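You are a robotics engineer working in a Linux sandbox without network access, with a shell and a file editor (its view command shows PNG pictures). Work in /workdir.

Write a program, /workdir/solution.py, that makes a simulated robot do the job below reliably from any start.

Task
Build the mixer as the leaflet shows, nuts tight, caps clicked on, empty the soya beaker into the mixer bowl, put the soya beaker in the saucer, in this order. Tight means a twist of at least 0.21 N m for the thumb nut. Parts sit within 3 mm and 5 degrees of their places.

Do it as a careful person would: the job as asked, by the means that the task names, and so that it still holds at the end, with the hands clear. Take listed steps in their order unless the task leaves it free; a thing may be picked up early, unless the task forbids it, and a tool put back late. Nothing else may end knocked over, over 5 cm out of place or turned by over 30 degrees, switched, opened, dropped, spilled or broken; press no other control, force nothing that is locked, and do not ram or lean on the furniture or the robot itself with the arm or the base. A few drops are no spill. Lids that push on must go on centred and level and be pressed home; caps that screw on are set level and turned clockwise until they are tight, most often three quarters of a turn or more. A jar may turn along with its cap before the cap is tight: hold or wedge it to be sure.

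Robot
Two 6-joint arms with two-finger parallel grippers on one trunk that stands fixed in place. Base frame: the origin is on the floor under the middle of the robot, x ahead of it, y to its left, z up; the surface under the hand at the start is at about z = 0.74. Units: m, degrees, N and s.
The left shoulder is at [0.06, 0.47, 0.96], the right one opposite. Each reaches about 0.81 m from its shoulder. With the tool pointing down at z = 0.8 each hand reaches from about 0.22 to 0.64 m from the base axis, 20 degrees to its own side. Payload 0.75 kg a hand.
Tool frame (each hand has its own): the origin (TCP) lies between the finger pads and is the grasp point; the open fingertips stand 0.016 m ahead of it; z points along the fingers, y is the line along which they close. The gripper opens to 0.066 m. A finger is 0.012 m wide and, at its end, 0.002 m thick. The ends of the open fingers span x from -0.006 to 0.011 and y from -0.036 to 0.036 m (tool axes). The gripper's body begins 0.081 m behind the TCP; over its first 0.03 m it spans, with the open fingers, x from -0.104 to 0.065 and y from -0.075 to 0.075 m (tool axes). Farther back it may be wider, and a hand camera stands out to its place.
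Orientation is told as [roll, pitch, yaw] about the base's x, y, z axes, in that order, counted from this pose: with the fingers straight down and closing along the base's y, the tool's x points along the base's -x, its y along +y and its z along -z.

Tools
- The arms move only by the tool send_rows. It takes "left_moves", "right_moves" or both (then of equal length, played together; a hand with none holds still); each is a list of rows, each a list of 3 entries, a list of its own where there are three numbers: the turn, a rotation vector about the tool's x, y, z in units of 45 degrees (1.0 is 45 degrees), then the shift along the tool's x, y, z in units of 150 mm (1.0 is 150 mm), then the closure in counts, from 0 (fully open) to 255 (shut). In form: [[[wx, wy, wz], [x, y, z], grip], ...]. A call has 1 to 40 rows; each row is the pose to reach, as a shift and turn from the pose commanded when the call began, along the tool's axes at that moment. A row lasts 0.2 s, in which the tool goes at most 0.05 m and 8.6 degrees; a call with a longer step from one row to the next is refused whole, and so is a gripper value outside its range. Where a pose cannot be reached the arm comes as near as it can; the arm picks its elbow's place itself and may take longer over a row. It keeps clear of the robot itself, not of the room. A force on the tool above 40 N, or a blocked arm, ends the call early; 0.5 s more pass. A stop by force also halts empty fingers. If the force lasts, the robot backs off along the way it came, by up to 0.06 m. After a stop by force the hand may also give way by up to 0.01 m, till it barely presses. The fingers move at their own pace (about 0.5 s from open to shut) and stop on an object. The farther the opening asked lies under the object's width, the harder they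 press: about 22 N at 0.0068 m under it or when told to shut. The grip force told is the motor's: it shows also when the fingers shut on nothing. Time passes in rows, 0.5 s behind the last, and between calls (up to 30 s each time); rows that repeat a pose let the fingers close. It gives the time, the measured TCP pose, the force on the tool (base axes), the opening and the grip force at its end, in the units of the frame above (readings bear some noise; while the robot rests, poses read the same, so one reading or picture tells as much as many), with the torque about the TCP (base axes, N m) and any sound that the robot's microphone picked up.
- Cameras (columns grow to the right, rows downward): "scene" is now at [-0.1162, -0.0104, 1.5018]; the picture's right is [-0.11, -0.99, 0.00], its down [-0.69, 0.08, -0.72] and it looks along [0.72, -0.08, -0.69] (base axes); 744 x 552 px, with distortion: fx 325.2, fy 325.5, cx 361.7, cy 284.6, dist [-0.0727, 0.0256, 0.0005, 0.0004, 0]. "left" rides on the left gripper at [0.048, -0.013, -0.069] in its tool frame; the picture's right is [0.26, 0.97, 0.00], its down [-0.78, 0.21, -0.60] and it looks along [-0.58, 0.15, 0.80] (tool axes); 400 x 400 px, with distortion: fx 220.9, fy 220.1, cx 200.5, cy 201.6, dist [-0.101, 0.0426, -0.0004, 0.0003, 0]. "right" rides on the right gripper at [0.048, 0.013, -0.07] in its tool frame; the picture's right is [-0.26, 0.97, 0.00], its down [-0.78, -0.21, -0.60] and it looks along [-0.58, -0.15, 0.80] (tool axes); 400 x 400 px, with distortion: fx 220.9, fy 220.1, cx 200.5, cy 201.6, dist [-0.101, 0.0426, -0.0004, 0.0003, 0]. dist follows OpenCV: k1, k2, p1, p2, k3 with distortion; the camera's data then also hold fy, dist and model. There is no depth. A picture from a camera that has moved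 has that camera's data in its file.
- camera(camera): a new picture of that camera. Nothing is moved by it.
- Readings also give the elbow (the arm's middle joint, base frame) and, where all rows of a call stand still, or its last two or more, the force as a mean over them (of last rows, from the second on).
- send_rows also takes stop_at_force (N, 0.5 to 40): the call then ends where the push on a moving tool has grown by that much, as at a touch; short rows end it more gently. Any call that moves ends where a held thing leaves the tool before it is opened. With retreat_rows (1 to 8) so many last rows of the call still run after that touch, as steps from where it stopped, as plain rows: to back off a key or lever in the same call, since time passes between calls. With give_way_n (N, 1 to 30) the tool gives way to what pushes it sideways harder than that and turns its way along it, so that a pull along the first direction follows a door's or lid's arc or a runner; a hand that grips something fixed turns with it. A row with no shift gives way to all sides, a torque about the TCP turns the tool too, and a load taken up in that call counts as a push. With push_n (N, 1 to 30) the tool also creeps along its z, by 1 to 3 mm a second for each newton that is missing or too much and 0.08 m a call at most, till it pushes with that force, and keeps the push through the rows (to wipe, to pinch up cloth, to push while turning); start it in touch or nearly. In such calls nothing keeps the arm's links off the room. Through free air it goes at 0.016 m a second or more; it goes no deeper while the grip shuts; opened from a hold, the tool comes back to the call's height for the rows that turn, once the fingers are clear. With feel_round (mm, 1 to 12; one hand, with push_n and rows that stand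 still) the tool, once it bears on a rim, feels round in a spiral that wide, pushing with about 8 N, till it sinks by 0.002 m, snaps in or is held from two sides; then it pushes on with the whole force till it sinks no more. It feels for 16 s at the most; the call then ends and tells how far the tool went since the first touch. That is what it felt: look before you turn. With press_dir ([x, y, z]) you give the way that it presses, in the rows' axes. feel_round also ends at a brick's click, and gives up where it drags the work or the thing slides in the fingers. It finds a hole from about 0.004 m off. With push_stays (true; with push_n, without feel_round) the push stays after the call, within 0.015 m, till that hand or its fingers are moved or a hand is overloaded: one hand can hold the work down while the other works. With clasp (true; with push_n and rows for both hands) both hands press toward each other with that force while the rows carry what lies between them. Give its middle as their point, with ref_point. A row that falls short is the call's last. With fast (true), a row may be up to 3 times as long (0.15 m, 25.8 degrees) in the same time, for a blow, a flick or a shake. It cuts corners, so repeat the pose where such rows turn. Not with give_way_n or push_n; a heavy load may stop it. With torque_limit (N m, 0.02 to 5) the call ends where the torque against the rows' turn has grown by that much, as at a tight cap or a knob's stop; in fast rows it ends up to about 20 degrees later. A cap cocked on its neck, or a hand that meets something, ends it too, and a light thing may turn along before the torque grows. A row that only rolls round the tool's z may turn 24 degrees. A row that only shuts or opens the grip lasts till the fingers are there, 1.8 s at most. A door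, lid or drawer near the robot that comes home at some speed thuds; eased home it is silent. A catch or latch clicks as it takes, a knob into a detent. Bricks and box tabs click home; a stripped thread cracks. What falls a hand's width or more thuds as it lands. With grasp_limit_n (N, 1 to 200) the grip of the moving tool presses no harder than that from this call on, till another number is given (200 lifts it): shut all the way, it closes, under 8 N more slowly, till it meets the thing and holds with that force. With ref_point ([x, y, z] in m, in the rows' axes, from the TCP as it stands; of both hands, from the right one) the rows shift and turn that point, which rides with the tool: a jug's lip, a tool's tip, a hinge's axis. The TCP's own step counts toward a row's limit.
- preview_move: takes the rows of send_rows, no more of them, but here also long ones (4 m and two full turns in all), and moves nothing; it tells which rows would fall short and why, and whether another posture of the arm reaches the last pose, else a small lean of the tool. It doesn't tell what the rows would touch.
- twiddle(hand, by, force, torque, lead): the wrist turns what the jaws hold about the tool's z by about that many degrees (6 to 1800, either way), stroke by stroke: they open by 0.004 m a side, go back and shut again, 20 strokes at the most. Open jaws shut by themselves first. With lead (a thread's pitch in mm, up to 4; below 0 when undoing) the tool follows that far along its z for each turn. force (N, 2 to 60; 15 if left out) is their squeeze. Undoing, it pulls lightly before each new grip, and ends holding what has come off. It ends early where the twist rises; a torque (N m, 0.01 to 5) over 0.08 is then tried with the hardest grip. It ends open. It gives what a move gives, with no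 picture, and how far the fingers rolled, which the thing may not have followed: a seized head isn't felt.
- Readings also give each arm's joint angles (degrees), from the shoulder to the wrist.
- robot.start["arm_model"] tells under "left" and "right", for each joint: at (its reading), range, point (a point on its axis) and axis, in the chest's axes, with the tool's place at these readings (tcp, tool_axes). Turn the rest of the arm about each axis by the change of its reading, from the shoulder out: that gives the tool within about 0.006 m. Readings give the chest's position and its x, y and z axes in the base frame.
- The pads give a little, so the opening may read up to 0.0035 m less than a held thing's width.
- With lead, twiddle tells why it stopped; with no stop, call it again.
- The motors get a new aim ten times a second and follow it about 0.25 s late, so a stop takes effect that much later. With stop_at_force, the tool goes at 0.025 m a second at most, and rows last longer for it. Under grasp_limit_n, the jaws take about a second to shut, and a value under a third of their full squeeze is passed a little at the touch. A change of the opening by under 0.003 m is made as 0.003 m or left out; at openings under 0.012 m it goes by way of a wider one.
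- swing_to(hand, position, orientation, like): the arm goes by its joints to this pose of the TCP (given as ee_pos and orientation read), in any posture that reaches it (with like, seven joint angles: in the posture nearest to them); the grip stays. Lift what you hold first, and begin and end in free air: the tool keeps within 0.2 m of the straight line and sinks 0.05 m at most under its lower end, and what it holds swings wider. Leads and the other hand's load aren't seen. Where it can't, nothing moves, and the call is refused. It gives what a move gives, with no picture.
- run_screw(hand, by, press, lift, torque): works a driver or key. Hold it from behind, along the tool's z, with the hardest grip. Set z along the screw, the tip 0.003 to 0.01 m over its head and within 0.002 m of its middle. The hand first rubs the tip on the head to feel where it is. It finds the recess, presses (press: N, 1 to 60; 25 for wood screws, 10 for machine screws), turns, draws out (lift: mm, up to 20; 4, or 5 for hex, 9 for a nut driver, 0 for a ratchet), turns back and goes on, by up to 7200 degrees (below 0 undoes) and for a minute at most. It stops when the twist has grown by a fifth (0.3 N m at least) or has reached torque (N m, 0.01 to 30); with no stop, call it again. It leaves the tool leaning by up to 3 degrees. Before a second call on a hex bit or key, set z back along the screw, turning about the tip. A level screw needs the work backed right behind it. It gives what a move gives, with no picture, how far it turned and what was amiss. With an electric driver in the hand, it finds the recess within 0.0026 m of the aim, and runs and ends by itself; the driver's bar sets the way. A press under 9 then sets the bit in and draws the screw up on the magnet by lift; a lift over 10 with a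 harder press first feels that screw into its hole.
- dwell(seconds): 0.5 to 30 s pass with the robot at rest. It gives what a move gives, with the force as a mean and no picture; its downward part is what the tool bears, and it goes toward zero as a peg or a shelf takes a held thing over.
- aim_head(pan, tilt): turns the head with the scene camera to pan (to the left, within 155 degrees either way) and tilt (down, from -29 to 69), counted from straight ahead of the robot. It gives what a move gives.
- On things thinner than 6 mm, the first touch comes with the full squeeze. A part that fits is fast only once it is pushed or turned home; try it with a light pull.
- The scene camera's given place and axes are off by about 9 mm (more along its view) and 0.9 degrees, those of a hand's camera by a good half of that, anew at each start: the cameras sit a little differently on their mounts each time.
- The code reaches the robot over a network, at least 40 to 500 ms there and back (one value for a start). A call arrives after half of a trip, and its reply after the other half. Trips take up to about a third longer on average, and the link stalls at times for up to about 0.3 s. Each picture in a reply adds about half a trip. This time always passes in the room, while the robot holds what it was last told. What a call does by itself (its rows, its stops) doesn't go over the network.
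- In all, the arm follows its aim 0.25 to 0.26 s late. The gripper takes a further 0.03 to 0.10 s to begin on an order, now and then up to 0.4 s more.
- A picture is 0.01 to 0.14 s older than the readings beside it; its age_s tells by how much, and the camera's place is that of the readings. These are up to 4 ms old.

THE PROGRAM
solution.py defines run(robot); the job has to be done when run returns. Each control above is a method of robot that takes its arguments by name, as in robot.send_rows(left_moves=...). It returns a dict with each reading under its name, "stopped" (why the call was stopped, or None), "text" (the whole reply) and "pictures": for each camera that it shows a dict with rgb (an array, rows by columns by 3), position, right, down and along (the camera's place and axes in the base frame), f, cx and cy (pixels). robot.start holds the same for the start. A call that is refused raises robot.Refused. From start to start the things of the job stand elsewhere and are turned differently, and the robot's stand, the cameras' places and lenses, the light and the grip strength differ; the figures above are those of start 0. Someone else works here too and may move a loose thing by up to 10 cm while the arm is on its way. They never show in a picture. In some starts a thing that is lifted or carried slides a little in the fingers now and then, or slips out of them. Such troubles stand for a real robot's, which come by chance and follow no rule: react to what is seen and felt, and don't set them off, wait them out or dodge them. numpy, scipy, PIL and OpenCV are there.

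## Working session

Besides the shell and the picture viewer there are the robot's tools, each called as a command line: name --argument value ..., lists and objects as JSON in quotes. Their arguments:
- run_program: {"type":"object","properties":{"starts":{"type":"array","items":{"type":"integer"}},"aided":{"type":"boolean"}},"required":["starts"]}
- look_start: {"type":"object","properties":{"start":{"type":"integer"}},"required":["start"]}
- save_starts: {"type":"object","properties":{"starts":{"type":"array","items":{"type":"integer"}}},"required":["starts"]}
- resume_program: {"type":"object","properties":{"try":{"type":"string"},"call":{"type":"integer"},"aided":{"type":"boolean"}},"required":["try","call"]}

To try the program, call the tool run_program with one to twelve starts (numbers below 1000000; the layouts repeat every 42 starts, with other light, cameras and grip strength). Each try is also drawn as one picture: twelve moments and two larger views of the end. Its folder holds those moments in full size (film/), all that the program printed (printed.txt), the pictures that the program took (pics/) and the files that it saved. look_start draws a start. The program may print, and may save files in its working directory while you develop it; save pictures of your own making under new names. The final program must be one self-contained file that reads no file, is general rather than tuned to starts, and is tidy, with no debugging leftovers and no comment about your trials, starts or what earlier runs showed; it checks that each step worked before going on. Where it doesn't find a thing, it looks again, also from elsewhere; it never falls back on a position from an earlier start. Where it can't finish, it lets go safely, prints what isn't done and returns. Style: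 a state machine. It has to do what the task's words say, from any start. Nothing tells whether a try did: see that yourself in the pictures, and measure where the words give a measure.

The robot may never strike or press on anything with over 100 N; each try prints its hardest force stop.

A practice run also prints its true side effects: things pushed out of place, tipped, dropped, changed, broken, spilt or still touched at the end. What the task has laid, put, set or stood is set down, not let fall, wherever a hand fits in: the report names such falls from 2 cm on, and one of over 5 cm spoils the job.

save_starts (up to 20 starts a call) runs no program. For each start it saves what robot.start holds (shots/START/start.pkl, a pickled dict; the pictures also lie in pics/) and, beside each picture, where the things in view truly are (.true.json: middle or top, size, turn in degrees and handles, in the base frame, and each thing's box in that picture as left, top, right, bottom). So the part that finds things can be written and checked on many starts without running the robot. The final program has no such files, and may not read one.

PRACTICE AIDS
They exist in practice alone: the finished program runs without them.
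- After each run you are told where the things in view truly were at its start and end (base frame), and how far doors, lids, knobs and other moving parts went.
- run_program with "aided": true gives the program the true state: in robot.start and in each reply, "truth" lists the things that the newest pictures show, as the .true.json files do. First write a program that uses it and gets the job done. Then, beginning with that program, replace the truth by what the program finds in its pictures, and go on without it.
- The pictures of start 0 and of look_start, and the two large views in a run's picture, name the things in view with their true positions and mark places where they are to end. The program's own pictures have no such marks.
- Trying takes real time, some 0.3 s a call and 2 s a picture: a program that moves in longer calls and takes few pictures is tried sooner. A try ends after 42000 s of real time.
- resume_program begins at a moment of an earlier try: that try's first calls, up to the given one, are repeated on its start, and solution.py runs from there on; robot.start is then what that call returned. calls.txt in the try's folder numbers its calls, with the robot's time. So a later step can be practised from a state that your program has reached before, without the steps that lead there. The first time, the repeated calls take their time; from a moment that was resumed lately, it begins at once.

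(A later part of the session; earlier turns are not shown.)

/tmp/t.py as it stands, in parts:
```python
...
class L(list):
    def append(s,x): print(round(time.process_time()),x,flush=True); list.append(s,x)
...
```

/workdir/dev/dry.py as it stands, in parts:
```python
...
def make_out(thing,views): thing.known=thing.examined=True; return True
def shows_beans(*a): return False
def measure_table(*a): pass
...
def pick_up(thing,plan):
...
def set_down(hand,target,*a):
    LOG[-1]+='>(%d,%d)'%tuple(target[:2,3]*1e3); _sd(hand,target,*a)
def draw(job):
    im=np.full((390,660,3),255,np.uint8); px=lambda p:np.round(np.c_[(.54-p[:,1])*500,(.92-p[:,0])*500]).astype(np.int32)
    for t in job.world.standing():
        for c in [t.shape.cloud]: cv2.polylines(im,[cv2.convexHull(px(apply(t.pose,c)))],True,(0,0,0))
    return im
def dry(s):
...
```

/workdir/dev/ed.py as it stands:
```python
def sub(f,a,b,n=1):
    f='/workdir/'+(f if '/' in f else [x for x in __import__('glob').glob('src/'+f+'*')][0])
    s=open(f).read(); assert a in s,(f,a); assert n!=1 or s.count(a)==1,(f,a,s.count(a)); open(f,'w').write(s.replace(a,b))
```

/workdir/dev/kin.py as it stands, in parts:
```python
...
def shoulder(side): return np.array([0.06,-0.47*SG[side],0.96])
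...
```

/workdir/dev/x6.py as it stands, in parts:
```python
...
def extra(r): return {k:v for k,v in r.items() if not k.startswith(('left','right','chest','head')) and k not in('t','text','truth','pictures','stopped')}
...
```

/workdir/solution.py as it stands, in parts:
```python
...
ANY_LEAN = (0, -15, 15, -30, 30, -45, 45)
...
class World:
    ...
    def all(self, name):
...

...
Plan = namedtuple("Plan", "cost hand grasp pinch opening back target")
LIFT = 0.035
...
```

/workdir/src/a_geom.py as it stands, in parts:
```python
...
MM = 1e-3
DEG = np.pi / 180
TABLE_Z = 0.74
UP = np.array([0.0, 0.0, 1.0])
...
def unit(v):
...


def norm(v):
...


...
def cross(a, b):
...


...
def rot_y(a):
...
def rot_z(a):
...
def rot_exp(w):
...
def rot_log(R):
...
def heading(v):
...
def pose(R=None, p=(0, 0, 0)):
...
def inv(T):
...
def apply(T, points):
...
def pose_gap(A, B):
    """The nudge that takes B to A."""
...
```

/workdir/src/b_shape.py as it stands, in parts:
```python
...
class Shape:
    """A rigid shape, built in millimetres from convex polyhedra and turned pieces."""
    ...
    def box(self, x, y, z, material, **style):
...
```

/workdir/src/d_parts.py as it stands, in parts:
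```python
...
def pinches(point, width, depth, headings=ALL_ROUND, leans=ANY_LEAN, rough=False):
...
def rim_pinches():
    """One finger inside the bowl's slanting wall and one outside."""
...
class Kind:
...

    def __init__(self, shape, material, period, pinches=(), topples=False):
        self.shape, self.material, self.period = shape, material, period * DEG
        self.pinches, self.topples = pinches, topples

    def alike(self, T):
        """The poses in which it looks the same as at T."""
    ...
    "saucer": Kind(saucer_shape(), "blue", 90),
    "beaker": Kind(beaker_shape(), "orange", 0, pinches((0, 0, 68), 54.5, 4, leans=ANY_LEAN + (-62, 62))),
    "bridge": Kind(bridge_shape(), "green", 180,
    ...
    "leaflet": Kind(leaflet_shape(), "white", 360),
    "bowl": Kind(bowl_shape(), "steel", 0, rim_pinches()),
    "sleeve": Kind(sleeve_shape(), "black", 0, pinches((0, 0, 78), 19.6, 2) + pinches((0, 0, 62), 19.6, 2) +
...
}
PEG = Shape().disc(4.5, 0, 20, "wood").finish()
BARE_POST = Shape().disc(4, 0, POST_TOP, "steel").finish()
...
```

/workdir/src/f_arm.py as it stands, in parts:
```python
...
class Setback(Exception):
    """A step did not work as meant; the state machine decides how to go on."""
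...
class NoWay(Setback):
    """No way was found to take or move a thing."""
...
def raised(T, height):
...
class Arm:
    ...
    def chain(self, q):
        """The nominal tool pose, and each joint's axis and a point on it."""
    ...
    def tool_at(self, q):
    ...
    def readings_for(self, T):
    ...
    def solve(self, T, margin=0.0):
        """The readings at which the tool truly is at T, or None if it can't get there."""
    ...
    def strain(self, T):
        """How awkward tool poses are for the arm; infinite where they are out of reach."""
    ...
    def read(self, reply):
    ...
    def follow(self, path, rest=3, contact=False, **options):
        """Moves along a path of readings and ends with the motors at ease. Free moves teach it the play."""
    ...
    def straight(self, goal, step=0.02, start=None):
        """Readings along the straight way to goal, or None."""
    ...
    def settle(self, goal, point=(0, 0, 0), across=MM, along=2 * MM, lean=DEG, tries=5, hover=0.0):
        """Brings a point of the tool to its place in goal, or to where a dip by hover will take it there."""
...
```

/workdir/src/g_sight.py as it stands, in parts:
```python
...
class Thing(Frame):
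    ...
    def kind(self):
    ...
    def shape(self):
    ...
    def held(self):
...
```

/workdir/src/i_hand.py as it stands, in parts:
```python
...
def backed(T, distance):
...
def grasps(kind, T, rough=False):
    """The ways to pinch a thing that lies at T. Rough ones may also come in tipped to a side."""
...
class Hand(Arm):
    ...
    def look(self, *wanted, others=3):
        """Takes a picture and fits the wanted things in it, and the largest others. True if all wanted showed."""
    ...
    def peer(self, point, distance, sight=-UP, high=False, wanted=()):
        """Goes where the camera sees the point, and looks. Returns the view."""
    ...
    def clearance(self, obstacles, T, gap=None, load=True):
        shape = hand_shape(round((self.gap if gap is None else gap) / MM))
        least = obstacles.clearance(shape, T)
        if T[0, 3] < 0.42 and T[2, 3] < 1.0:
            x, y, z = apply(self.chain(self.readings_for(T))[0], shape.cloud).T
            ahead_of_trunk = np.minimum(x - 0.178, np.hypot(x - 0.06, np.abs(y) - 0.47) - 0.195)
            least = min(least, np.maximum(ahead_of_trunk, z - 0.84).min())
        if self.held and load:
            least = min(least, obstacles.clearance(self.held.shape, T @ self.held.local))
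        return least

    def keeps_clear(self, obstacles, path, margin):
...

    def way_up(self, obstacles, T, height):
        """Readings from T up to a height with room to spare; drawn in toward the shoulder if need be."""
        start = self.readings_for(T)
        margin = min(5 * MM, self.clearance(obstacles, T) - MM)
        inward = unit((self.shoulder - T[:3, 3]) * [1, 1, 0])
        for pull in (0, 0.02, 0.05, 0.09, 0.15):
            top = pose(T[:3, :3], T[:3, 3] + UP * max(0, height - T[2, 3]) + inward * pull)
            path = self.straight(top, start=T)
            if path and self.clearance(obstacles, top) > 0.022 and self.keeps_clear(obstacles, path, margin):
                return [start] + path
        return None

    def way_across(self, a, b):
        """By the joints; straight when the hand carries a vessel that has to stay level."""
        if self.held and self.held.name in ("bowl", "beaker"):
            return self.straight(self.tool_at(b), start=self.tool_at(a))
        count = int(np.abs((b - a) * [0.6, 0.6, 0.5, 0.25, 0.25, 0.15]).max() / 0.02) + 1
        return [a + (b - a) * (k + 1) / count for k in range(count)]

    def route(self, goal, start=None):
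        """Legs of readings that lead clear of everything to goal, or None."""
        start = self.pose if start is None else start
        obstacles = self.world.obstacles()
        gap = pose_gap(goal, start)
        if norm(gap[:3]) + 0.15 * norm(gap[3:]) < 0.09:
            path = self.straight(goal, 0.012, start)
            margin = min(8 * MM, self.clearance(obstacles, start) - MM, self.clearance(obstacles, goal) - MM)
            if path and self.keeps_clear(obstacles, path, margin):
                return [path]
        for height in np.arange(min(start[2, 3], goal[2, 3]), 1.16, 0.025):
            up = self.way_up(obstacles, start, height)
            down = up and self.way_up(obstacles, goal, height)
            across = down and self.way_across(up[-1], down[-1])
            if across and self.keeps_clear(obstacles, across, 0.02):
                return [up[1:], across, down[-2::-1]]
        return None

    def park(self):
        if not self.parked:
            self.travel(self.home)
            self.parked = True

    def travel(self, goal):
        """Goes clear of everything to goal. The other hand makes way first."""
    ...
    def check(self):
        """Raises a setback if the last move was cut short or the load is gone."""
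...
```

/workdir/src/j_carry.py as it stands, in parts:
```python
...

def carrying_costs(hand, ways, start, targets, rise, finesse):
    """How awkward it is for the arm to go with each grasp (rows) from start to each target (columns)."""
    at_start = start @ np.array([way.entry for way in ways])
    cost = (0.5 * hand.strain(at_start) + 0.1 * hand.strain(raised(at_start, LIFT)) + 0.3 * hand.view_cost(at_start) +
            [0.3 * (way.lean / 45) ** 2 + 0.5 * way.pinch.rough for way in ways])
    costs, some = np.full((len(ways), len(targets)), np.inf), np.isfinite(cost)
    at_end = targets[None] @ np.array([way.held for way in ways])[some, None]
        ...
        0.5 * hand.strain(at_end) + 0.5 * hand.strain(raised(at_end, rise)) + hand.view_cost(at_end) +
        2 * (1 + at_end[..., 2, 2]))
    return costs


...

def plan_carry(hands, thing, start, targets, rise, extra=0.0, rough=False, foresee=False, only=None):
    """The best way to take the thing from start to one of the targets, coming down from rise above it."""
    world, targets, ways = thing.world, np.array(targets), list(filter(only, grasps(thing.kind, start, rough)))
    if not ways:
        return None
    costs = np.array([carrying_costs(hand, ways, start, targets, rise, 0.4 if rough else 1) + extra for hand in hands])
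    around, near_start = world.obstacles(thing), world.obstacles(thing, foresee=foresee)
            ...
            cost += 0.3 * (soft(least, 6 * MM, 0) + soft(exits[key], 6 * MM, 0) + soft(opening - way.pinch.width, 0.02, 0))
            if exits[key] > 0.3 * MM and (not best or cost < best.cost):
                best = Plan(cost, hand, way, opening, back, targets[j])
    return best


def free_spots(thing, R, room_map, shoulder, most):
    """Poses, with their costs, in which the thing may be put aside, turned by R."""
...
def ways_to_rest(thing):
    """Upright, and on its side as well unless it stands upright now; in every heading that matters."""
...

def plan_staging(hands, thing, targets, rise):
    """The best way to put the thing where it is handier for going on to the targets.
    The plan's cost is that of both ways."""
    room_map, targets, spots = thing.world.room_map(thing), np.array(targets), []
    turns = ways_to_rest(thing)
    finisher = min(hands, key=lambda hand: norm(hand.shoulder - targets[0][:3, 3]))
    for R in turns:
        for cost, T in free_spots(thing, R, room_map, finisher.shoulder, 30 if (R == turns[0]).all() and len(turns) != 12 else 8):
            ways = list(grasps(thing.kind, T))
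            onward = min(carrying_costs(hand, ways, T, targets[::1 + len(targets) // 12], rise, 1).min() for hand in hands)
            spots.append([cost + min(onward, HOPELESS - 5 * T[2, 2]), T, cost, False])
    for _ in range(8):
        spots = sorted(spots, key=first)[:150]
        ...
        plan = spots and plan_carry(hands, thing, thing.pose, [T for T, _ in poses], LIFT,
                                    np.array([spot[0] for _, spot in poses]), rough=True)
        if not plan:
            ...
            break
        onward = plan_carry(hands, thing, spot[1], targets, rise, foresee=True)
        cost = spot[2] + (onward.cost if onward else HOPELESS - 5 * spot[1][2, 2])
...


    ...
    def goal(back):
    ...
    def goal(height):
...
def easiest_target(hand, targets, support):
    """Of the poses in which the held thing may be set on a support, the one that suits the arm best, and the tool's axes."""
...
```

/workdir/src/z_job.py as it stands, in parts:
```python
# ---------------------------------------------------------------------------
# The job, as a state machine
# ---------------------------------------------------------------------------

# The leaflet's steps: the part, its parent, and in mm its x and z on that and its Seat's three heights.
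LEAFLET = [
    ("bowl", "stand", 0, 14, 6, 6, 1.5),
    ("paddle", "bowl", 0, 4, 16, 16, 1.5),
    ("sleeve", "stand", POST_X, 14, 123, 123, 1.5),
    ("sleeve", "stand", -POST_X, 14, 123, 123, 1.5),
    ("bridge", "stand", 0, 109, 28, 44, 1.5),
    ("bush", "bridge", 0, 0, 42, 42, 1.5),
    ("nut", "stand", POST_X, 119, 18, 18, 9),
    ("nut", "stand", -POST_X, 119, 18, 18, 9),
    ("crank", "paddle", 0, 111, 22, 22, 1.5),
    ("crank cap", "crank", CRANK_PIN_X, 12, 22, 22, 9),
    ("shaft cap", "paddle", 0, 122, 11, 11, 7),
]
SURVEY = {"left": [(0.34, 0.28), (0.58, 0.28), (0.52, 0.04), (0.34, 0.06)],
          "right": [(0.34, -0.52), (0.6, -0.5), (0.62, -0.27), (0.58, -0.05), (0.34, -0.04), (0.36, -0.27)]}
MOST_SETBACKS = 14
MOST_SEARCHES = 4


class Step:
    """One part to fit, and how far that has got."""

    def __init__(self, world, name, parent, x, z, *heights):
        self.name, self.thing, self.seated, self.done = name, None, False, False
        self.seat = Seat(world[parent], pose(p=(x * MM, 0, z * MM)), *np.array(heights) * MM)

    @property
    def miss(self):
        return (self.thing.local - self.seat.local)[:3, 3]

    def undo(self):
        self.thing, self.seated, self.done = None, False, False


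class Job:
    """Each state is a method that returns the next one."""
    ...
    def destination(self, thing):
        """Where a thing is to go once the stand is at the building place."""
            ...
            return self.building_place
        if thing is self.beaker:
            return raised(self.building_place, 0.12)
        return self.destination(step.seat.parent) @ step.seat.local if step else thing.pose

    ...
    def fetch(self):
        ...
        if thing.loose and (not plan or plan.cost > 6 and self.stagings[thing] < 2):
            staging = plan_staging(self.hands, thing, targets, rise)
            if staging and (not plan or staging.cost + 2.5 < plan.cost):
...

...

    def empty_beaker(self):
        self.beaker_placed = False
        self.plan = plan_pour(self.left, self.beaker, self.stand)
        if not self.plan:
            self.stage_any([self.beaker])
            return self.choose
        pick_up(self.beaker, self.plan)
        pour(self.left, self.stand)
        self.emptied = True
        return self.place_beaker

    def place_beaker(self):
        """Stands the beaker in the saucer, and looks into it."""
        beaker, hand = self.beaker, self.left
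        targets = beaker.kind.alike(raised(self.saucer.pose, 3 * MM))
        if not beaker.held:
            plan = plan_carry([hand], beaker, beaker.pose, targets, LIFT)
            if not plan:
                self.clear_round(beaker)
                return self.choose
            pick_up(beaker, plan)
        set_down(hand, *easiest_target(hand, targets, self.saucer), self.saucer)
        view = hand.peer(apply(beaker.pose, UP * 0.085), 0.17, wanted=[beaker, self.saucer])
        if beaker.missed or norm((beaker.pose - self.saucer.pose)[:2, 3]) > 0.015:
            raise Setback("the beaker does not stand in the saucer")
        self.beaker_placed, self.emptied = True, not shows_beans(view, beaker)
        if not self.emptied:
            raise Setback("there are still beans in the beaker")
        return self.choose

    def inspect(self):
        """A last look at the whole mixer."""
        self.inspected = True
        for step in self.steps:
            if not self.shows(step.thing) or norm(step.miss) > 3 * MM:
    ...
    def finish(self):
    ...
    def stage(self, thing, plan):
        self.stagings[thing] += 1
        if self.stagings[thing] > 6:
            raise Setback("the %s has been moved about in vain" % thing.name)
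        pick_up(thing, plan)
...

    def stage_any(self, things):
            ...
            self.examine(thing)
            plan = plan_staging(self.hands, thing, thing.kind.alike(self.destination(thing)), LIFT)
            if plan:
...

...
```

```bash
cd /workdir && python - <<'EOF'
exec(open('dev/ed.py').read())
s=open('src/m_pour.py').read()
tail=s[s.index('def shows_beans'):]
head='''# ---------------------------------------------------------------------------
# Pouring from the beaker into the bowl, beside the bridge
# ---------------------------------------------------------------------------

# A way to pour: the side of the bridge, the slant at which the beaker tips toward it, the lip's last
# height on the stand, and the last tilt.
Pour = namedtuple("Pour", "side slant height tilt")
POURS = [Pour(*values) for values in itertools.product(
    (1, -1), np.arange(-105, 106, 15) * DEG, np.array([100, 113, 126, 140]) * MM, np.array([105, 116]) * DEG)]
LIP = np.array([27.9, 0, 85]) * MM
SPINS = np.array([pose(rot_z(angle * DEG)) for angle in range(0, 360, 15)])


def pouring_poses(way, shares=(0, 0.22, 0.42, 0.56, 0.7, 0.85, 1)):
    """The beaker's poses on the stand, with its x toward the lip. Its wall stays above the bowl's rim."""
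    toward = rot_z(way.slant - way.side * np.pi / 2)
    lip = np.array([-0.022 * toward[0, 0], 0.052 * way.side, 0])
    to_rim = lip @ toward[:, 0] + np.sqrt((lip @ toward[:, 0]) ** 2 + 0.088 ** 2 - lip @ lip)
    poses = []
    for tilt in way.tilt * np.array(shares):
        R, overhang = toward @ rot_y(tilt), min(LIP[2] * np.cos(tilt), to_rim / np.tan(tilt + 1e-6))
        poses.append(pose(R, lip + UP * max(way.height, 0.1 + overhang) - R @ LIP))
    return np.array(poses)


def best_pour(hand, beaker, stand, hold):
    """The cost, the way and the hold's spin of the best pour that keeps clear of the mixer, or None."""
    obstacles = beaker.world.obstacles(beaker)
    beakers = stand.pose @ np.array([pouring_poses(way) for way in POURS])
    tools = beakers[:, None] @ (SPINS @ hold)[None, :, None]
    jumps = np.abs(np.diff(hand.readings_for(tools), axis=2)).max((2, 3))
    costs = hand.strain(tools).mean(2) + np.where(jumps < 55 * DEG, jumps, np.inf)
    costs += np.array([[40 * (way.height - 0.1) + 2 * (116 * DEG - way.tilt)] for way in POURS])
    for k, spin in zip(*np.unravel_index(np.argsort(costs, None)[:(costs < 12).sum()], costs.shape)):
        if (all(hand.clearance(obstacles, T, 0.056, False) > 8 * MM for T in tools[k, spin, ::-1]) and
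                all(obstacles.clearance(beaker.shape, T) > 6 * MM for T in beakers[k])):
            return costs[k, spin], POURS[k], SPINS[spin]
    return None


def lean_of(grasp):
    """How far the tool leans from a round thing's axis; below zero with the camera underneath."""
    return round(np.arcsin(grasp.held[2, 0]) / DEG)


def pouring_starts(hand, beaker, stand):
    """For each lean of the tool with which the hand can pour, the cost and the beaker's first pose."""
    starts = {}
    for lean, grasp in {lean_of(grasp): grasp for grasp in grasps(beaker.kind, beaker.pose)}.items():
        best = abs(lean) > 35 and best_pour(hand, beaker, stand, grasp.held)
        if best:
            starts[lean] = best[0], stand.pose @ pouring_poses(best[1])[0]
    return starts


def pour(hand, stand):
    """Tips the beaker slowly over the bowl, shakes it a little, and rights it again."""
    beaker = hand.held
    best = best_pour(hand, beaker, stand, inv(beaker.local))
    if best is None:
        raise Setback("the beaker can't be poured as it is held")
    _, way, spin = best
    shares = np.r_[0:0.4:0.07, 0.42:1:0.02, 1]

    def tools():
        return stand.pose @ pouring_poses(way, shares) @ spin @ inv(beaker.local)

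    hand.travel(tools()[0])
    hand.look(stand, beaker)
    lip = apply(beaker.local @ inv(spin), LIP)
    for part in np.split(np.arange(len(shares)), [1, 6, 14]):
        hand.follow(list(hand.readings_for(tools()[part]).repeat(1 + (part[0] > 5), 0)))
        hand.check()
        hand.settle(tools()[part[-1]], lip, across=3 * MM, along=3 * MM, lean=3 * DEG, tries=1)
    path = hand.readings_for(tools())
    hand.follow([path[k] for k in (-1, -1, -4, -1, -4, -1, -1, -1, -1)] + list(path[:6:-3]) + list(path[6::-1]))
    hand.check()


'''
open('src/m_pour.py','w').write(head+tail)
sub('d_parts','pinches((0, 0, 68), 54.5, 4,','pinches((0, 0, 70), 54.5, 4,')
sub('d_parts','PEG = Shape()','FOREARM = Shape().box((-38, 38), (-45, 45), (-300, 30), None).finish()\nPEG = Shape()')
sub('i_hand','''        if self.held and load:
''','''        if T[2, 2] > -0.95 and T[2, 3] - T[2, 2] * self.HAND < TABLE_Z + 0.24:
            _, axes, points = self.chain(self.readings_for(T))
            forearm = pose(np.column_stack([cross(axes[1], axes[3]), axes[1], axes[3]]), points[3])
            least = min(least, obstacles.clearance(FOREARM, forearm))
        if self.held and load:
''')
sub('j_carry','''def plan_staging(hands, thing, targets, rise):
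    """The best way to put the thing where it is handier for going on to the targets.
    The plan's cost is that of both ways."""
    room_map, targets, spots = thing.world.room_map(thing), np.array(targets), []
    turns = ways_to_rest(thing)
    finisher = min(hands, key=lambda hand: norm(hand.shoulder - targets[0][:3, 3]))
    for R in turns:
        for cost, T in free_spots(thing, R, room_map, finisher.shoulder, 30 if (R == turns[0]).all() and len(turns) != 12 else 8):
            ways = list(grasps(thing.kind, T))
            onward = min(carrying_costs(hand, ways, T, targets[::1 + len(targets) // 12], rise, 1).min() for hand in hands)
            spots.append([cost + min(onward, HOPELESS - 5 * T[2, 2]), T, cost, False])
    for _ in range(8):''','''def plan_staging(hands, thing, finisher, targets, rise, only=None):
    """The best way to put the thing where it is handier for the finishing hand to take it on to the targets.
    The plan's cost is that of both ways."""
    room_map, targets, spots = thing.world.room_map(thing), np.array(targets), []
    for R in ways_to_rest(thing):
        ways = list(filter(only, grasps(thing.kind, pose(R))))
        for cost, T in free_spots(thing, R, room_map, finisher.shoulder, 60 if not thing.kind.period and R[2, 2] > 0.9 else 8):
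            onward = carrying_costs(finisher, ways, T, targets[::1 + len(targets) // 12], rise, 1).min()
            spots.append([cost + min(onward, HOPELESS - 5 * T[2, 2]), T, cost, False])
    for _ in range(12):''')
sub('j_carry','onward = plan_carry(hands, thing, spot[1], targets, rise, foresee=True)','onward = plan_carry([finisher], thing, spot[1], targets, rise, foresee=True, only=only)')
s=open('src/z_job.py').read()
a,b=s.index('    def empty_beaker'),s.index('        view = hand.peer(apply(beaker.pose')
s=s[:a]+'''    def empty_beaker(self):
        """Pours with whichever hand can; hands the beaker over to the right one by way of the table if need be."""
        beaker, plans, self.beaker_placed = self.beaker, [], False
        for hand in self.hands:
            starts = pouring_starts(hand, beaker, self.stand)
            plans += [plan_carry([hand], beaker, beaker.pose, beaker.kind.alike(first_pose), 0.0, cost,
                                 only=lambda grasp: lean_of(grasp) == lean) for lean, (cost, first_pose) in starts.items()]
        plan = min(filter(None, plans), key=first, default=None)
        if not plan:
            if not starts:
                raise NoWay("there is no way to pour")
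            targets = beaker.kind.alike(min(starts.values(), key=first)[1])
            self.stage(beaker, plan_staging(self.hands, beaker, self.right, targets, 0.0, lambda grasp: lean_of(grasp) in starts))
            return self.choose
        origin = beaker.pose
        pick_up(beaker, plan)
        pour(plan.hand, self.stand)
        self.emptied = True
        if plan.hand is self.right:
            set_down(plan.hand, origin, (origin @ plan.grasp.held)[:3, :3])
        return self.place_beaker

    def place_beaker(self):
        """Stands the beaker in the saucer, and looks into it."""
        beaker, hand = self.beaker, self.left
        targets = beaker.kind.alike(raised(self.saucer.pose, 3 * MM))
        if not beaker.held:
            plan = plan_carry([hand], beaker, beaker.pose, targets, LIFT)
            if not plan:
                self.stage(beaker, plan_staging(self.hands, beaker, hand, targets, LIFT))
                return self.choose
            pick_up(beaker, plan)
        set_down(hand, *easiest_target(hand, targets, self.saucer), self.saucer)
'''+s[b:]
open('src/z_job.py','w').write(s)
sub('z_job','staging = plan_staging(self.hands, thing, targets, rise)','staging = plan_staging(self.hands, thing, self.right, targets, rise)')
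sub('z_job','''plan = plan_staging(self.hands, thing, thing.kind.alike(self.destination(thing)), LIFT)''','''finisher = self.left if thing.name in ("bowl", "beaker") else self.right
            plan = plan_staging(self.hands, thing, finisher, thing.kind.alike(self.destination(thing)), LIFT)''')
sub('z_job','''        if self.stagings[thing] > 6:
            raise Setback("the %s has been moved about in vain" % thing.name)''','''        if not plan or self.stagings[thing] > 8:
            raise NoWay("there is no handier place for the %s" % thing.name)''')
sub('z_job','''        if thing is self.beaker:
            return raised(self.building_place, 0.12)
''','''        if thing is self.beaker:
            return raised(self.saucer.pose, 3 * MM)
''')
EOF
(V=1 timeout 560 python dev/dry.py 0 2 6 > /tmp/d0.txt 2>&1 & V=1 timeout 560 python dev/dry.py 1 3 8 > /tmp/d1.txt 2>&1; wait); cat /tmp/d0.txt /tmp/d1.txt | sed 's/.*shaft_cap:r0.. beaker/  beaker/' | cut -c1-420
```

```text
Traceback (most recent call last):
  File "/workdir/dev/dry.py", line 2, in <module>
    exec(open('/workdir/dev/lib.py').read())
    ~~~~^^^^^^^^^^^^^^^^^^^^^^^^^^^^^^^^^^^^
  File "<string>", line 4, in <module>
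  File "/workdir/src/d_parts.py", line 178, in <module>
    FOREARM = Shape().box((-38, 38), (-45, 45), (-300, 30), None).finish()
  File "/workdir/src/b_shape.py", line 94, in finish
    edges = np.vstack(self.pieces)
ValueError: need at least one array to concatenate
Traceback (most recent call last):
  File "/workdir/dev/dry.py", line 2, in <module>
    exec(open('/workdir/dev/lib.py').read())
    ~~~~^^^^^^^^^^^^^^^^^^^^^^^^^^^^^^^^^^^^
  File "<string>", line 4, in <module>
  File "/workdir/src/d_parts.py", line 178, in <module>
    FOREARM = Shape().box((-38, 38), (-45, 45), (-300, 30), None).finish()
  File "/workdir/src/b_shape.py", line 94, in finish
    edges = np.vstack(self.pieces)
ValueError: need at least one array to concatenate
```

```bash
cd /workdir && sed -i 's/FOREARM = Shape().box((-38, 38), (-45, 45), (-300, 30), None)/FOREARM = Shape(8.0).box((-38, 38), (-45, 45), (-300, 30), "black")/' src/d_parts.py && cat > dry.sh <<'EOF'
#!/bin/bash
# dry.sh starts... : two at a time
cd /workdir; a=(); b=(); i=0; for s in "$@"; do if ((i++%2)); then b+=($s); else a+=($s); fi; done
(timeout ${T:-570} python dev/dry.py ${a[@]} > /tmp/d0.txt 2>&1 & timeout ${T:-570} python dev/dry.py ${b[@]} > /tmp/d1.txt 2>&1; wait); cat /tmp/d0.txt /tmp/d1.txt | cut -c1-${W:-330}
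EOF
chmod +x dry.sh; V=1 W=2000 ./dry.sh 0 1 2 3 6 8 | sed 's/.*shaft_cap:r0.. beaker/  beaker/' | cut -c1-300
```

```text
  beaker:r4.1 !>(476,-528) beaker:r3.0>(475,-527) beaker:r0.9>(380,120) beaker:l0.1>(392,325)
0 OK t39 rows 5197 [ 455 -130  -47] pulls 3 moves 7  empty_beaker/pour/travel: no clear way for the right hand
  beaker:l4.7 !>(464,360) beaker:l4.7 !>(464,360) beaker:l4.7 !
2 FAIL2 t36 rows 4256 [ 422 -104  -40] pulls 2 moves 5 ['beaker:l4.7', 'beaker:l4.7', 'beaker:l4.7'] empty_beaker/pour/travel: no clear way for the left hand
  beaker:l21.8>(320,107) beaker:r1.4>(464,-348) beaker:r3.1>(463,-348) beaker:r1.1>(308,83) beaker:l0.1>(378,274)
6 OK t40 rows 4814 [ 412 -106  -43] pulls 2 moves 6 ['beaker:l21.8>(320,107)']
  beaker:r4.4 !>(476,-408) beaker:r3.0 !
1 FAIL2 t34 rows 3783 [ 445 -134  -54] pulls 2 moves 4  fetch/stage/set_down/travel: no clear way for the right hand empty_beaker/pour/travel: no clear way for the right hand empty_beaker/pick_up/take_hold/travel: no clear way for the right hand
  beaker:r1.4>(476,-528) beaker:r3.0>(475,-527) beaker:r0.9>(332,107) beaker:l0.1>(314,233)
3 OK t32 rows 4735 [ 417 -110  126] pulls 2 moves 5  fetch/pick_up/take_hold/travel: no clear way for the right hand
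  beaker:l3.4>(500,-12) beaker:r3.7 !>(476,-408) beaker:r2.9 !>(476,-408) beaker:r2.9 !
8 FAIL2 t45 rows 4026 [368 -95 121] pulls 1 moves 4  empty_beaker/pour/travel: no clear way for the right hand
```

```bash
cd /workdir && python - <<'EOF'
exec(open('dev/ed.py').read())
sub('dev/dry.py',"def draw(job):","""_travel=Hand.travel
def travel(self,goal):
    try: _travel(self,goal)
    except Setback:
        if os.environ.get('R'):
            ob=self.world.obstacles(); out=''
            for h in np.arange(min(self.pose[2,3],goal[2,3]),1.16,.025):
                u,d=self.way_up(ob,self.pose,h),self.way_up(ob,goal,h); a=u and d and self.way_across(u[-1],d[-1])
                out+=' '+'u'*(not u)+'d'*(not d)+('' if not(u and d) else 'a' if not a else '%.0f'%(1e3*min(self.clearance(ob,self.tool_at(q)) for q in a)))
            print('  route',self.held and self.held.name,(self.q/DEG).round(),'%.0f'%(1e3*self.clearance(ob,self.pose)),self.pose[:3,3],'->',(self.readings_for(goal)/DEG).round(),'%.0f'%(1e3*self.clearance(ob,goal)),goal[:3,3],out)
        raise
Hand.travel=travel
def draw(job):""")
EOF
R=1 ./dry.sh 0 1 2 3 14 21 | grep -v "^[0-9]" | uniq
```

```text
  route beaker [  67.   58.   52.  -41.   25. -129.] 30 [0.389 0.171 0.846] -> [14. 27. 98. 58. 70. 61.] 13 [ 0.446 -0.21   0.911]  a a a a a a a a a a a a a
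  route beaker [  8.  41.  94. -55.  85. -41.] 30 [0.465 0.364 0.846] -> [-77.  51.  57.  69.  48.  89.] 13 [ 0.35  -0.144  0.911]  d d d a a a a a a a a a a
  route None [ -6.  31.  98. -26.  47.  -3.] 30 [ 0.514 -0.578  0.809] -> [ -15.   39.   80.    0.   61. -103.] 11 [ 0.542 -0.597  0.807]  8 8 8 8 8 8 8 8 8 8 8 9 9 9 13
  route None [ -4.  27.  98. -25.  51.  -4.] 30 [ 0.51  -0.566  0.842] -> [ -15.   39.   80.    0.   61. -103.] 11 [ 0.542 -0.597  0.807]  13 13 12 12 13 13 13 13 13 13 13 13 13 13 18
  route crank [-16.  18. 129.  -2.  64.  -2.] 4 [ 0.265 -0.534  0.805] -> [-6. 40. 85. 25. 75. 43.] 30 [ 0.491 -0.437  0.805]  u u u 16 16 16 16 16 16 16 16 16 u u u
  route beaker [ 66.  51.  58.  11.  34. 163.] 8 [0.315 0.156 0.847] -> [ 64.  23.  95. -42.  67. -73.] 13 [ 0.365 -0.128  0.912]  u a a a a a a a a a a a a
  route None [-12.  24. 110.  48.  56.  60.] 6 [ 0.47  -0.433  0.84 ] -> [-12.  50.  70.  37.  99.  40.] 8 [ 0.494 -0.439  0.835]  ud ud d d d d d d d d d d d
  route None [ -9.  24. 113. -35.  47. -17.] 30 [ 0.428 -0.615  0.808] -> [ -23.   28.  103.    0.   49. -109.] 9 [ 0.445 -0.634  0.799]  19 19 19 19 18 18 18 18 18 18 18 18 18 18 18
  route None [-13.   7. 133.   0.  40. -43.] 30 [ 0.341 -0.532  0.819] -> [ -6.  22. 115.  -7.  56. 162.] 21 [ 0.38  -0.522  0.799]  d 12 12 12 12 12 12 12 12 12 12 11 11 11 11
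  route None [-13.   2. 131.   0.  47. -43.] 30 [ 0.341 -0.532  0.854] -> [ -6.  22. 115.  -7.  56. 162.] 21 [ 0.38  -0.522  0.799]  d 12 12 12 12 12 12 12 12 12 12 11 11 11 11
  route None [-13.  -3. 129.   0.  55. -43.] 30 [ 0.341 -0.532  0.889] -> [ -6.  22. 115.  -7.  56. 162.] 21 [ 0.38  -0.522  0.799]  d 11 12 12 12 12 12 12 12 12 12 11 11 11 11
```

```bash
cd /workdir && python - <<'EOF'
exec(open('dev/ed.py').read())
s=open('src/i_hand.py').read()
a,b=s.index('    def way_up('),s.index('    def park(')
s=s[:a]+'''    def way_up(self, obstacles, T, height):
        """Readings from T up to a height with room to spare; drawn back or in toward the shoulder if need be."""
        margin = min(5 * MM, self.clearance(obstacles, T) - MM)
        inward = unit((self.shoulder - T[:3, 3]) * [1, 1, 0])
        for back, pull in ((0, 0), (0, 0.02), (0, 0.05), (0.035, 0), (0, 0.09), (0.035, 0.05), (0, 0.15)):
            foot = backed(T, back)
            top = pose(T[:3, :3], foot[:3, 3] + UP * max(0, height - foot[2, 3]) + inward * pull)
            if self.solve(top, -2 * DEG) is not None and self.clearance(obstacles, top) > 0.022:
                legs = self.straight(foot, start=T), self.straight(top, start=foot)
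                if all(legs) and self.keeps_clear(obstacles, legs[0] + legs[1], margin):
                    return [self.readings_for(T)] + legs[0] * (1 + bool(back)) + legs[1]
        return None

    def joint_ways(self, a, b):
        """Ways between two postures by the joints: the direct one, then some that swerve from the wall."""
        for swerve in np.outer([0, 10 * DEG, 20 * DEG], np.eye(6)[0]):
            corners, path = [a, a + swerve, b + swerve, b], []
            for p, q in zip(corners, corners[1:]):
                count = int(np.ceil(np.abs((q - p) * [0.6, 0.6, 0.5, 0.25, 0.25, 0.15]).max() / 0.02))
                path += [p + (q - p) * (k + 1) / count for k in range(count)]
            yield path + [b]

    def level_ways(self, A, B):
        """Ways between two tool poses on which a vessel stays level, turning either way round."""
        gap = B[:3, :3] @ A[:3, :3].T
        yaw = np.arctan2(gap[1, 0] - gap[0, 1], gap[0, 0] + gap[1, 1])
        rest = rot_log(rot_z(-yaw) @ gap)
        for bulge, turn in itertools.product((0, 0.08, -0.08, 0.16, 0.24), (yaw, yaw - np.copysign(2 * np.pi, yaw))):
            shares = np.linspace(0, 1, 2 + int(max(norm((B - A)[:3, 3]) + 2 * abs(bulge), 0.2 * abs(turn)) / 0.02))
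            poses = np.array([pose(rot_z(turn * s) @ rot_exp(rest * s) @ A[:3, :3], (A + (B - A) * s)[:3, 3]) for s in shares])
            poses[:, :2, 3] += unit(poses[:, :2, 3] - self.shoulder[:2]) * bulge * np.sin(np.pi * shares)[:, None]
            path = self.readings_for(poses)
            if ((path > self.LOWEST - 2 * DEG) & (path < self.HIGHEST + 2 * DEG)).all() and (
                    np.abs(np.diff(path, axis=0)).max() < 25 * DEG):
                yield list(path[1:])

    def route(self, goal):
        """Legs of readings that lead clear of everything to goal, or None."""
        start, obstacles = self.pose, self.world.obstacles()
        gap = pose_gap(goal, start)
        if norm(gap[:3]) + 0.15 * norm(gap[3:]) < 0.09:
            path = self.straight(goal, 0.012)
            margin = min(8 * MM, self.clearance(obstacles, start) - MM, self.clearance(obstacles, goal) - MM)
            if path and self.keeps_clear(obstacles, path, margin):
                return [path]
        ends = []
        for height in np.arange(min(start[2, 3], goal[2, 3]), 1.16, 0.025):
            up = self.way_up(obstacles, start, height)
            down = up and self.way_up(obstacles, goal, height)
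            if down:
                level = self.held and self.held.kind.vessel
                ways = self.level_ways(*map(self.tool_at, (up[-1], down[-1]))) if level else self.joint_ways(up[-1], down[-1])
                ends.append((up, ways, down))
                across = next(ways, None)
                if across and self.keeps_clear(obstacles, across, 0.02):
                    return [up[1:], across, down[-2::-1]]
        for up, ways, down in ends:
            for across in ways:
                if self.keeps_clear(obstacles, across, 0.018):
                    return [up[1:], across, down[-2::-1]]
        return None

'''+s[b:]
open('src/i_hand.py','w').write(s)
sub('d_parts','''pinches=(), topples=False):''','''pinches=(), topples=False, vessel=False):''')
sub('d_parts','''self.pinches, self.topples = pinches, topples''','''self.pinches, self.topples, self.vessel = pinches, topples, vessel''')
sub('d_parts','''leans=ANY_LEAN + (-62, 62))),''','''leans=ANY_LEAN + (-62, 62)), vessel=True),''')
sub('d_parts','''0, rim_pinches()),''','''0, rim_pinches(), vessel=True),''')
sub('j_carry','''            if exits[key] > 0.3 * MM and (not best or cost < best.cost):
                best = Plan(cost, hand, way, opening, back, targets[j])''','''            if exits[key] > 0.3 * MM and (not best or cost < best.cost) and (
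                    not thing.kind.vessel or carries_level(hand, start @ way.held, end)):
                best = Plan(cost, hand, way, opening, back, targets[j])''')
sub('j_carry','''def plan_carry(''','''def carries_level(hand, A, B):
    """Whether the hand can get from A to B, high over the table, without tipping what it holds."""
    return any(any(hand.level_ways(*(raised(T, height - T[2, 3]) for T in (A, B)))) for height in (1.02, 1.08))


def plan_carry(''')
s=open('dev/dry.py').read(); a,b=s.index("            for h in np.arange(min(self.pose"),s.index("            print('  route'")
s=s[:a]+"""            for h in np.arange(min(self.pose[2,3],goal[2,3]),1.16,.05):
                u,d=self.way_up(ob,self.pose,h),self.way_up(ob,goal,h); a=u and d and list(self.level_ways(self.tool_at(u[-1]),self.tool_at(d[-1])) if self.held and self.held.kind.vessel else self.joint_ways(u[-1],d[-1]))
                out+=' '+'u'*(not u)+'d'*(not d)+('' if not(u and d) else 'a' if not a else '%.0f'%(1e3*max(min(self.clearance(ob,self.tool_at(q)) for q in w) for w in a)))
"""+s[b:]
open('dev/dry.py','w').write(s)
EOF
R=1 W=260 ./dry.sh $(seq 0 23) | uniq
```

```text
  route beaker [  67.   58.   52.  -41.   25. -129.] 30 [0.389 0.171 0.846] -> [14. 27. 98. 58. 70. 61.] 13 [ 0.446 -0.21   0.911]  a a a a a a a
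0 OK t45 rows 5422 [ 455 -130  -47] pulls 3 moves 8 ['bowl:l23.9>(560,48)'] empty_beaker/pour/travel: no clear way for the right hand
2 OK t52 rows 4974 [ 422 -104  -40] pulls 2 moves 6 ['beaker:l9.1>(296,168)', 'beaker:r7.2>(295,168)']
4 FAIL3 t33 rows 3491 [ 422 -123  129] pulls 2 moves 2  fetch/clear_round: the shaft cap can't be taken
6 OK t71 rows 4857 [ 412 -106  -43] pulls 2 moves 6 ['beaker:l21.9>(320,107)']
  route beaker [29. 50. 63. 50. 53. 93.] 9 [ 0.535 -0.063  0.847] -> [ 77.  30.  87. -43.  81. -60.] 13 [ 0.289 -0.082  0.912]  u u a a a a a
  route None [-15.  33. 100.  47.  70.  50.] 6 [ 0.476 -0.437  0.836] -> [-12.  50.  71.  37.  99.  40.] 8 [ 0.494 -0.439  0.835]  ud d d d d d d
  route None [-18.  31.  98.  44.  75.  52.] 3 [ 0.477 -0.462  0.861] -> [-12.  50.  71.  37.  99.  40.] 8 [ 0.494 -0.439  0.835]  ud ud ud ud ud ud ud
8 FAIL2 t49 rows 3936 [368 -95 121] pulls 1 moves 3  empty_beaker/pour/travel: no clear way for the right hand empty_beaker/pick_up/take_hold/travel: no clear way for the right hand
In doubt: the bush may not sit as it should
10 OK t34 rows 4973 [ 452 -136  127] pulls 3 moves 5 ['bowl:l23.7>(572,36)']
12 FAIL13 t11 rows 743 [ 422 -118  124] pulls 1 moves 0  make_room/examine/peer: the left hand finds no place to look from
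14 FAIL2 t95 rows 3911 [ 418 -111  134] pulls 3 moves 1  empty_beaker/stage: there is no handier place for the beaker
16 FAIL5 t29 rows 3520 [ 451 -117  -50] pulls 3 moves 4 ['bowl:l24.5>(560,48)'] fetch/clear_round: the crank can't be taken
18 FAIL2 t111 rows 3935 [ 444 -115  -47] pulls 2 moves 3  empty_beaker/stage: there is no handier place for the beaker
  route beaker [ 66.  51.  58.  11.  34. 163.] 8 [0.315 0.156 0.847] -> [ 64.  23.  95. -42.  67. -73.] 13 [ 0.365 -0.128  0.912]  u a a a a a a
In doubt: the bush may not sit as it should
1 OK t40 rows 4945 [ 445 -134  -54] pulls 2 moves 7 ['bowl:l7.7>(452,132)'] empty_beaker/pour/travel: no clear way for the right hand
3 FAIL2 t90 rows 3691 [ 417 -110  126] pulls 2 moves 1  empty_beaker/stage: there is no handier place for the beaker
5 FAIL6 t27 rows 2773 [ 432 -146  119] pulls 3 moves 1 ['bowl:l23.2>(584,12)'] fetch/clear_round: the nut can't be taken
7 OK t23 rows 4542 [ 455 -124  -49] pulls 2 moves 3 ['bowl:l7.9>(428,132)', 'beaker:r7.2>(300,169)']
  route beaker [  65.   55.   53.  -14.   28. -161.] 11 [0.377 0.16  0.847] -> [ 17.  20. 104.  53.  61.  70.] 13 [ 0.432 -0.211  0.912]  u u a a a a a
9 OK t37 rows 5167 [ 449 -133  -52] pulls 3 moves 6 ['bowl:l23.8>(572,36)'] empty_beaker/pour/travel: no clear way for the right hand
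11 OK t34 rows 4747 [ 431 -134  -47] pulls 3 moves 4 ['bowl:l23.2>(512,83)', 'beaker:r7.3>(325,173)']
13 OK t23 rows 4322 [ 430 -127  129] pulls 2 moves 2 ['beaker:r7.3>(334,149)']
In doubt: the bush may not sit as it should
15 OK t39 rows 5007 [ 424 -129  126] pulls 2 moves 7 ['beaker:r7.2>(321,164)']
17 FAIL13 t18 rows 1020 [ 443 -144  -53] pulls 2 moves 1  make_room/examine/peer: the right hand finds no place to look from
19 FAIL4 t24 rows 3126 [ 441 -131  129] pulls 3 moves 1  fetch/clear_round: the crank cap can't be taken
  route beaker [  67.   52.   60.  -43.   38. -115.] 7 [0.4   0.106 0.847] -> [18. 23. 99. 52. 62. 71.] 10 [ 0.443 -0.199  0.912]  u a a a a a a
21 OK t44 rows 5374 [ 452 -123  129] pulls 3 moves 7  empty_beaker/pour/travel: no clear way for the right hand
  route None [  -8.   22.  110.   39.   52. -108.] 6 [ 0.472 -0.426  0.845] -> [-18.  36.  99.  52.  75.  44.] 8 [ 0.476 -0.444  0.835]  d d d d d d d
  route None [ -10.   18.  109.   36.   57. -106.] 30 [ 0.468 -0.443  0.875] -> [-18.  36.  99.  52.  75.  44.] 8 [ 0.476 -0.444  0.835]  d d d d d d d
  route None [ -13.   15.  107.   34.   63. -105.] 30 [ 0.463 -0.46   0.905] -> [-18.  36.  99.  52.  75.  44.] 8 [ 0.476 -0.444  0.835]  d d d d d d d
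23 FAIL2 t39 rows 3682 [ 427 -115  -42] pulls 2 moves 1  empty_beaker/pick_up/take_hold/travel: no clear way for the right hand
```

```bash
cd /workdir && python - <<'EOF'
exec(open('dev/ed.py').read())
sub('i_hand','''        for back, pull in ((0, 0), (0, 0.02), (0, 0.05), (0.035, 0), (0, 0.09), (0.035, 0.05), (0, 0.15)):
            foot = backed(T, back)
            top = pose(T[:3, :3], foot[:3, 3] + UP * max(0, height - foot[2, 3]) + inward * pull)''','''        for back, pull, aside in ((0, 0, 0), (0, 0.02, 0), (0, 0.05, 0), (0, 0, 0.03), (0.035, 0, 0), (0, 0.09, 0),
                                  (0.035, 0.05, 0), (0.02, 0, 0.06), (0, 0.15, 0)):
            foot = backed(T, back)
            top = pose(T[:3, :3], foot[:3, 3] + [0, aside, max(0, height - foot[2, 3])] + inward * pull)''')
sub('i_hand','''drawn back or in toward the shoulder if need be."""''','''drawn back, in or off the wall if need be."""''')
sub('j_carry','''    return any(any(hand.level_ways(*(raised(T, height - T[2, 3]) for T in (A, B)))) for height in (1.02, 1.08))
''','''    def top(T, height, pull):
        return pose(T[:3, :3], np.r_[T[:2, 3] + unit(hand.shoulder[:2] - T[:2, 3]) * pull, height])

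    return any(any(hand.level_ways(top(A, height, pull), top(B, height, pull)))
               for height in (0.98, 1.05) for pull in (0, 0.04))
''')
sub('j_carry','''def carrying_costs(hand, ways, start, targets, rise, finesse):
    """How awkward it is for the arm to go with each grasp (rows) from start to each target (columns)."""''','''def carrying_costs(hand, ways, start, targets, rise, finesse, extra=None):
    """How awkward it is for the arm to go with each grasp (rows) from start to each target (columns).
    extra gives a further cost for the tool's poses at the targets."""''')
sub('j_carry','''        2 * (1 + at_end[..., 2, 2]))
''','''        2 * (1 + at_end[..., 2, 2])) + (extra(at_end) if extra else 0)
''')
sub('j_carry','extra=0.0, rough=False, foresee=False, only=None):','extra=None, rough=False, foresee=False):')
sub('j_carry','list(filter(only, grasps(thing.kind, start, rough)))','list(grasps(thing.kind, start, rough))')
sub('j_carry','0.4 if rough else 1) + extra for hand','0.4 if rough else 1, extra) for hand')
sub('j_carry','targets, rise, only=None):','targets, rise, extra=None):')
sub('j_carry','list(filter(only, grasps(thing.kind, pose(R))))','list(grasps(thing.kind, pose(R)))')
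sub('j_carry','// 12], rise, 1).min()','// 12], rise, 1, extra).min()')
sub('j_carry','''                                    np.array([spot[0] for _, spot in poses]), rough=True)''','''                                    lambda _: np.array([spot[0] for _, spot in poses]), rough=True)''')
sub('j_carry','targets, rise, foresee=True, only=only)','targets, rise, extra, foresee=True)')
s=open('src/m_pour.py').read()
a,b=s.index('def best_pour('),s.index('    shares = np.r_[0:0.4')
s=s[:a]+'''def clear_pours(hand, beaker, stand, hold):
    """Pours that keep clear of the mixer, best first and one for each heading of the tool:
    the cost, the way, the hold's spin and the tool's first pose."""
    obstacles, headings = beaker.world.obstacles(beaker), set()
    beakers = stand.pose @ np.array([pouring_poses(way) for way in POURS])
    tools = beakers[:, None] @ (SPINS @ hold)[None, :, None]
    jumps = np.abs(np.diff(hand.readings_for(tools), axis=2)).max((2, 3))
    costs = hand.strain(tools).mean(2) + np.where(jumps < 55 * DEG, jumps, np.inf)
    costs += np.array([[40 * (way.height - 0.1) + 2 * (116 * DEG - way.tilt)] for way in POURS])
    for k, spin in zip(*np.unravel_index(np.argsort(costs, None)[:(costs < 8).sum()], costs.shape)):
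        poses = tools[k, spin]
        facing = round(heading(poses[0][:, 1]) / (15 * DEG))
        if facing not in headings and all(hand.clearance(obstacles, T, 0.056, False) > 8 * MM for T in poses[::-1]):
            if all(obstacles.clearance(beaker.shape, T) > 6 * MM for T in beakers[k]):
                headings.add(facing)
                yield costs[k, spin], POURS[k], SPINS[spin], poses[0]


def pouring_starts(hand, beaker, stand):
    """The beaker's poses before a pour, and a function that costs the tool's poses there; None if it can't pour."""
    holds = {round(grasp.held[2, 0], 2): grasp.held for grasp in grasps(beaker.kind, beaker.pose) if grasp.lean > 35}
    pours = [entry for hold in holds.values() for entry in clear_pours(hand, beaker, stand, hold)]
    if not pours:
        return None
    costs, axes = np.array([entry[0] for entry in pours]), np.array([entry[3][:3, :3].ravel() for entry in pours])

    def cost(tools):
        alike = tools[..., :3, :3].reshape(*tools.shape[:-2], 9) @ axes.T > 1 + 2 * np.cos(3 * DEG)
        return np.where(alike, costs, np.inf).min(-1)

    _, way, spin, _ = min(pours, key=first)
    return beaker.kind.alike(stand.pose @ pouring_poses(way)[0] @ spin), cost


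def pour(hand, stand):
    """Tips the beaker slowly over the bowl, shakes it a little, and rights it again."""
    beaker = hand.held
    for _, way, spin, start in clear_pours(hand, beaker, stand, inv(beaker.local)):
        if hand.route(start):
            break
    else:
        raise Setback("the beaker can't be poured as it is held")
'''+s[b:]
open('src/m_pour.py','w').write(s)
s=open('src/z_job.py').read()
a,b=s.index('        beaker, plans, self.beaker_placed = self.beaker'),s.index('        origin = beaker.pose')
s=s[:a]+'''        beaker, self.beaker_placed = self.beaker, False
        starts = {hand: pouring_starts(hand, beaker, self.stand) for hand in self.hands}
        plans = [plan_carry([hand], beaker, beaker.pose, start[0], 0.0, start[1]) for hand, start in starts.items() if start]
        plan = min(filter(None, plans), key=first, default=None)
        if not plan:
            start = starts[self.right]
            self.stage(beaker, start and plan_staging(self.hands, beaker, self.right, start[0], 0.0, start[1]))
            return self.choose
'''+s[b:]
open('src/z_job.py','w').write(s)
sub('j_carry','targets[::1 + len(targets) // 12], rise, 1, extra)','targets[::1 if extra else 1 + len(targets) // 12], rise, 1, extra)')
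EOF
R=1 W=260 ./dry.sh 0 1 2 3 6 8 9 14 18 21 23 7 | uniq
```

```text
0 OK t37 rows 4893 [ 455 -130  -47] pulls 3 moves 5 ['beaker:r5.2>(392,174)']
2 OK t30 rows 4624 [ 422 -104  -40] pulls 2 moves 4 ['beaker:l4.7>(356,249)']
6 OK t48 rows 4895 [ 412 -106  -43] pulls 2 moves 6 ['beaker:l21.8>(320,107)']
In doubt: the bush may not sit as it should
9 OK t31 rows 4777 [ 449 -133  -52] pulls 3 moves 4 ['bowl:l23.7>(572,36)']
18 OK t42 rows 5006 [ 444 -115  -47] pulls 2 moves 7 
23 OK t32 rows 4628 [ 427 -115  -42] pulls 2 moves 4 
In doubt: the bush may not sit as it should
1 OK t32 rows 4397 [ 445 -134  -54] pulls 2 moves 4 ['beaker:r7.3>(316,160)']
3 OK t38 rows 4777 [ 417 -110  126] pulls 2 moves 5 
8 OK t47 rows 4535 [368 -95 121] pulls 1 moves 4 ['beaker:l8.1>(536,-60)', 'beaker:r5.2>(534,-58)']
14 OK t42 rows 5012 [ 418 -111  134] pulls 3 moves 5 
21 OK t44 rows 5015 [ 452 -123  129] pulls 3 moves 5 ['beaker:l6.6>(404,107)']
7 OK t23 rows 4400 [ 455 -124  -49] pulls 2 moves 2 ['beaker:r7.3>(300,169)']
```

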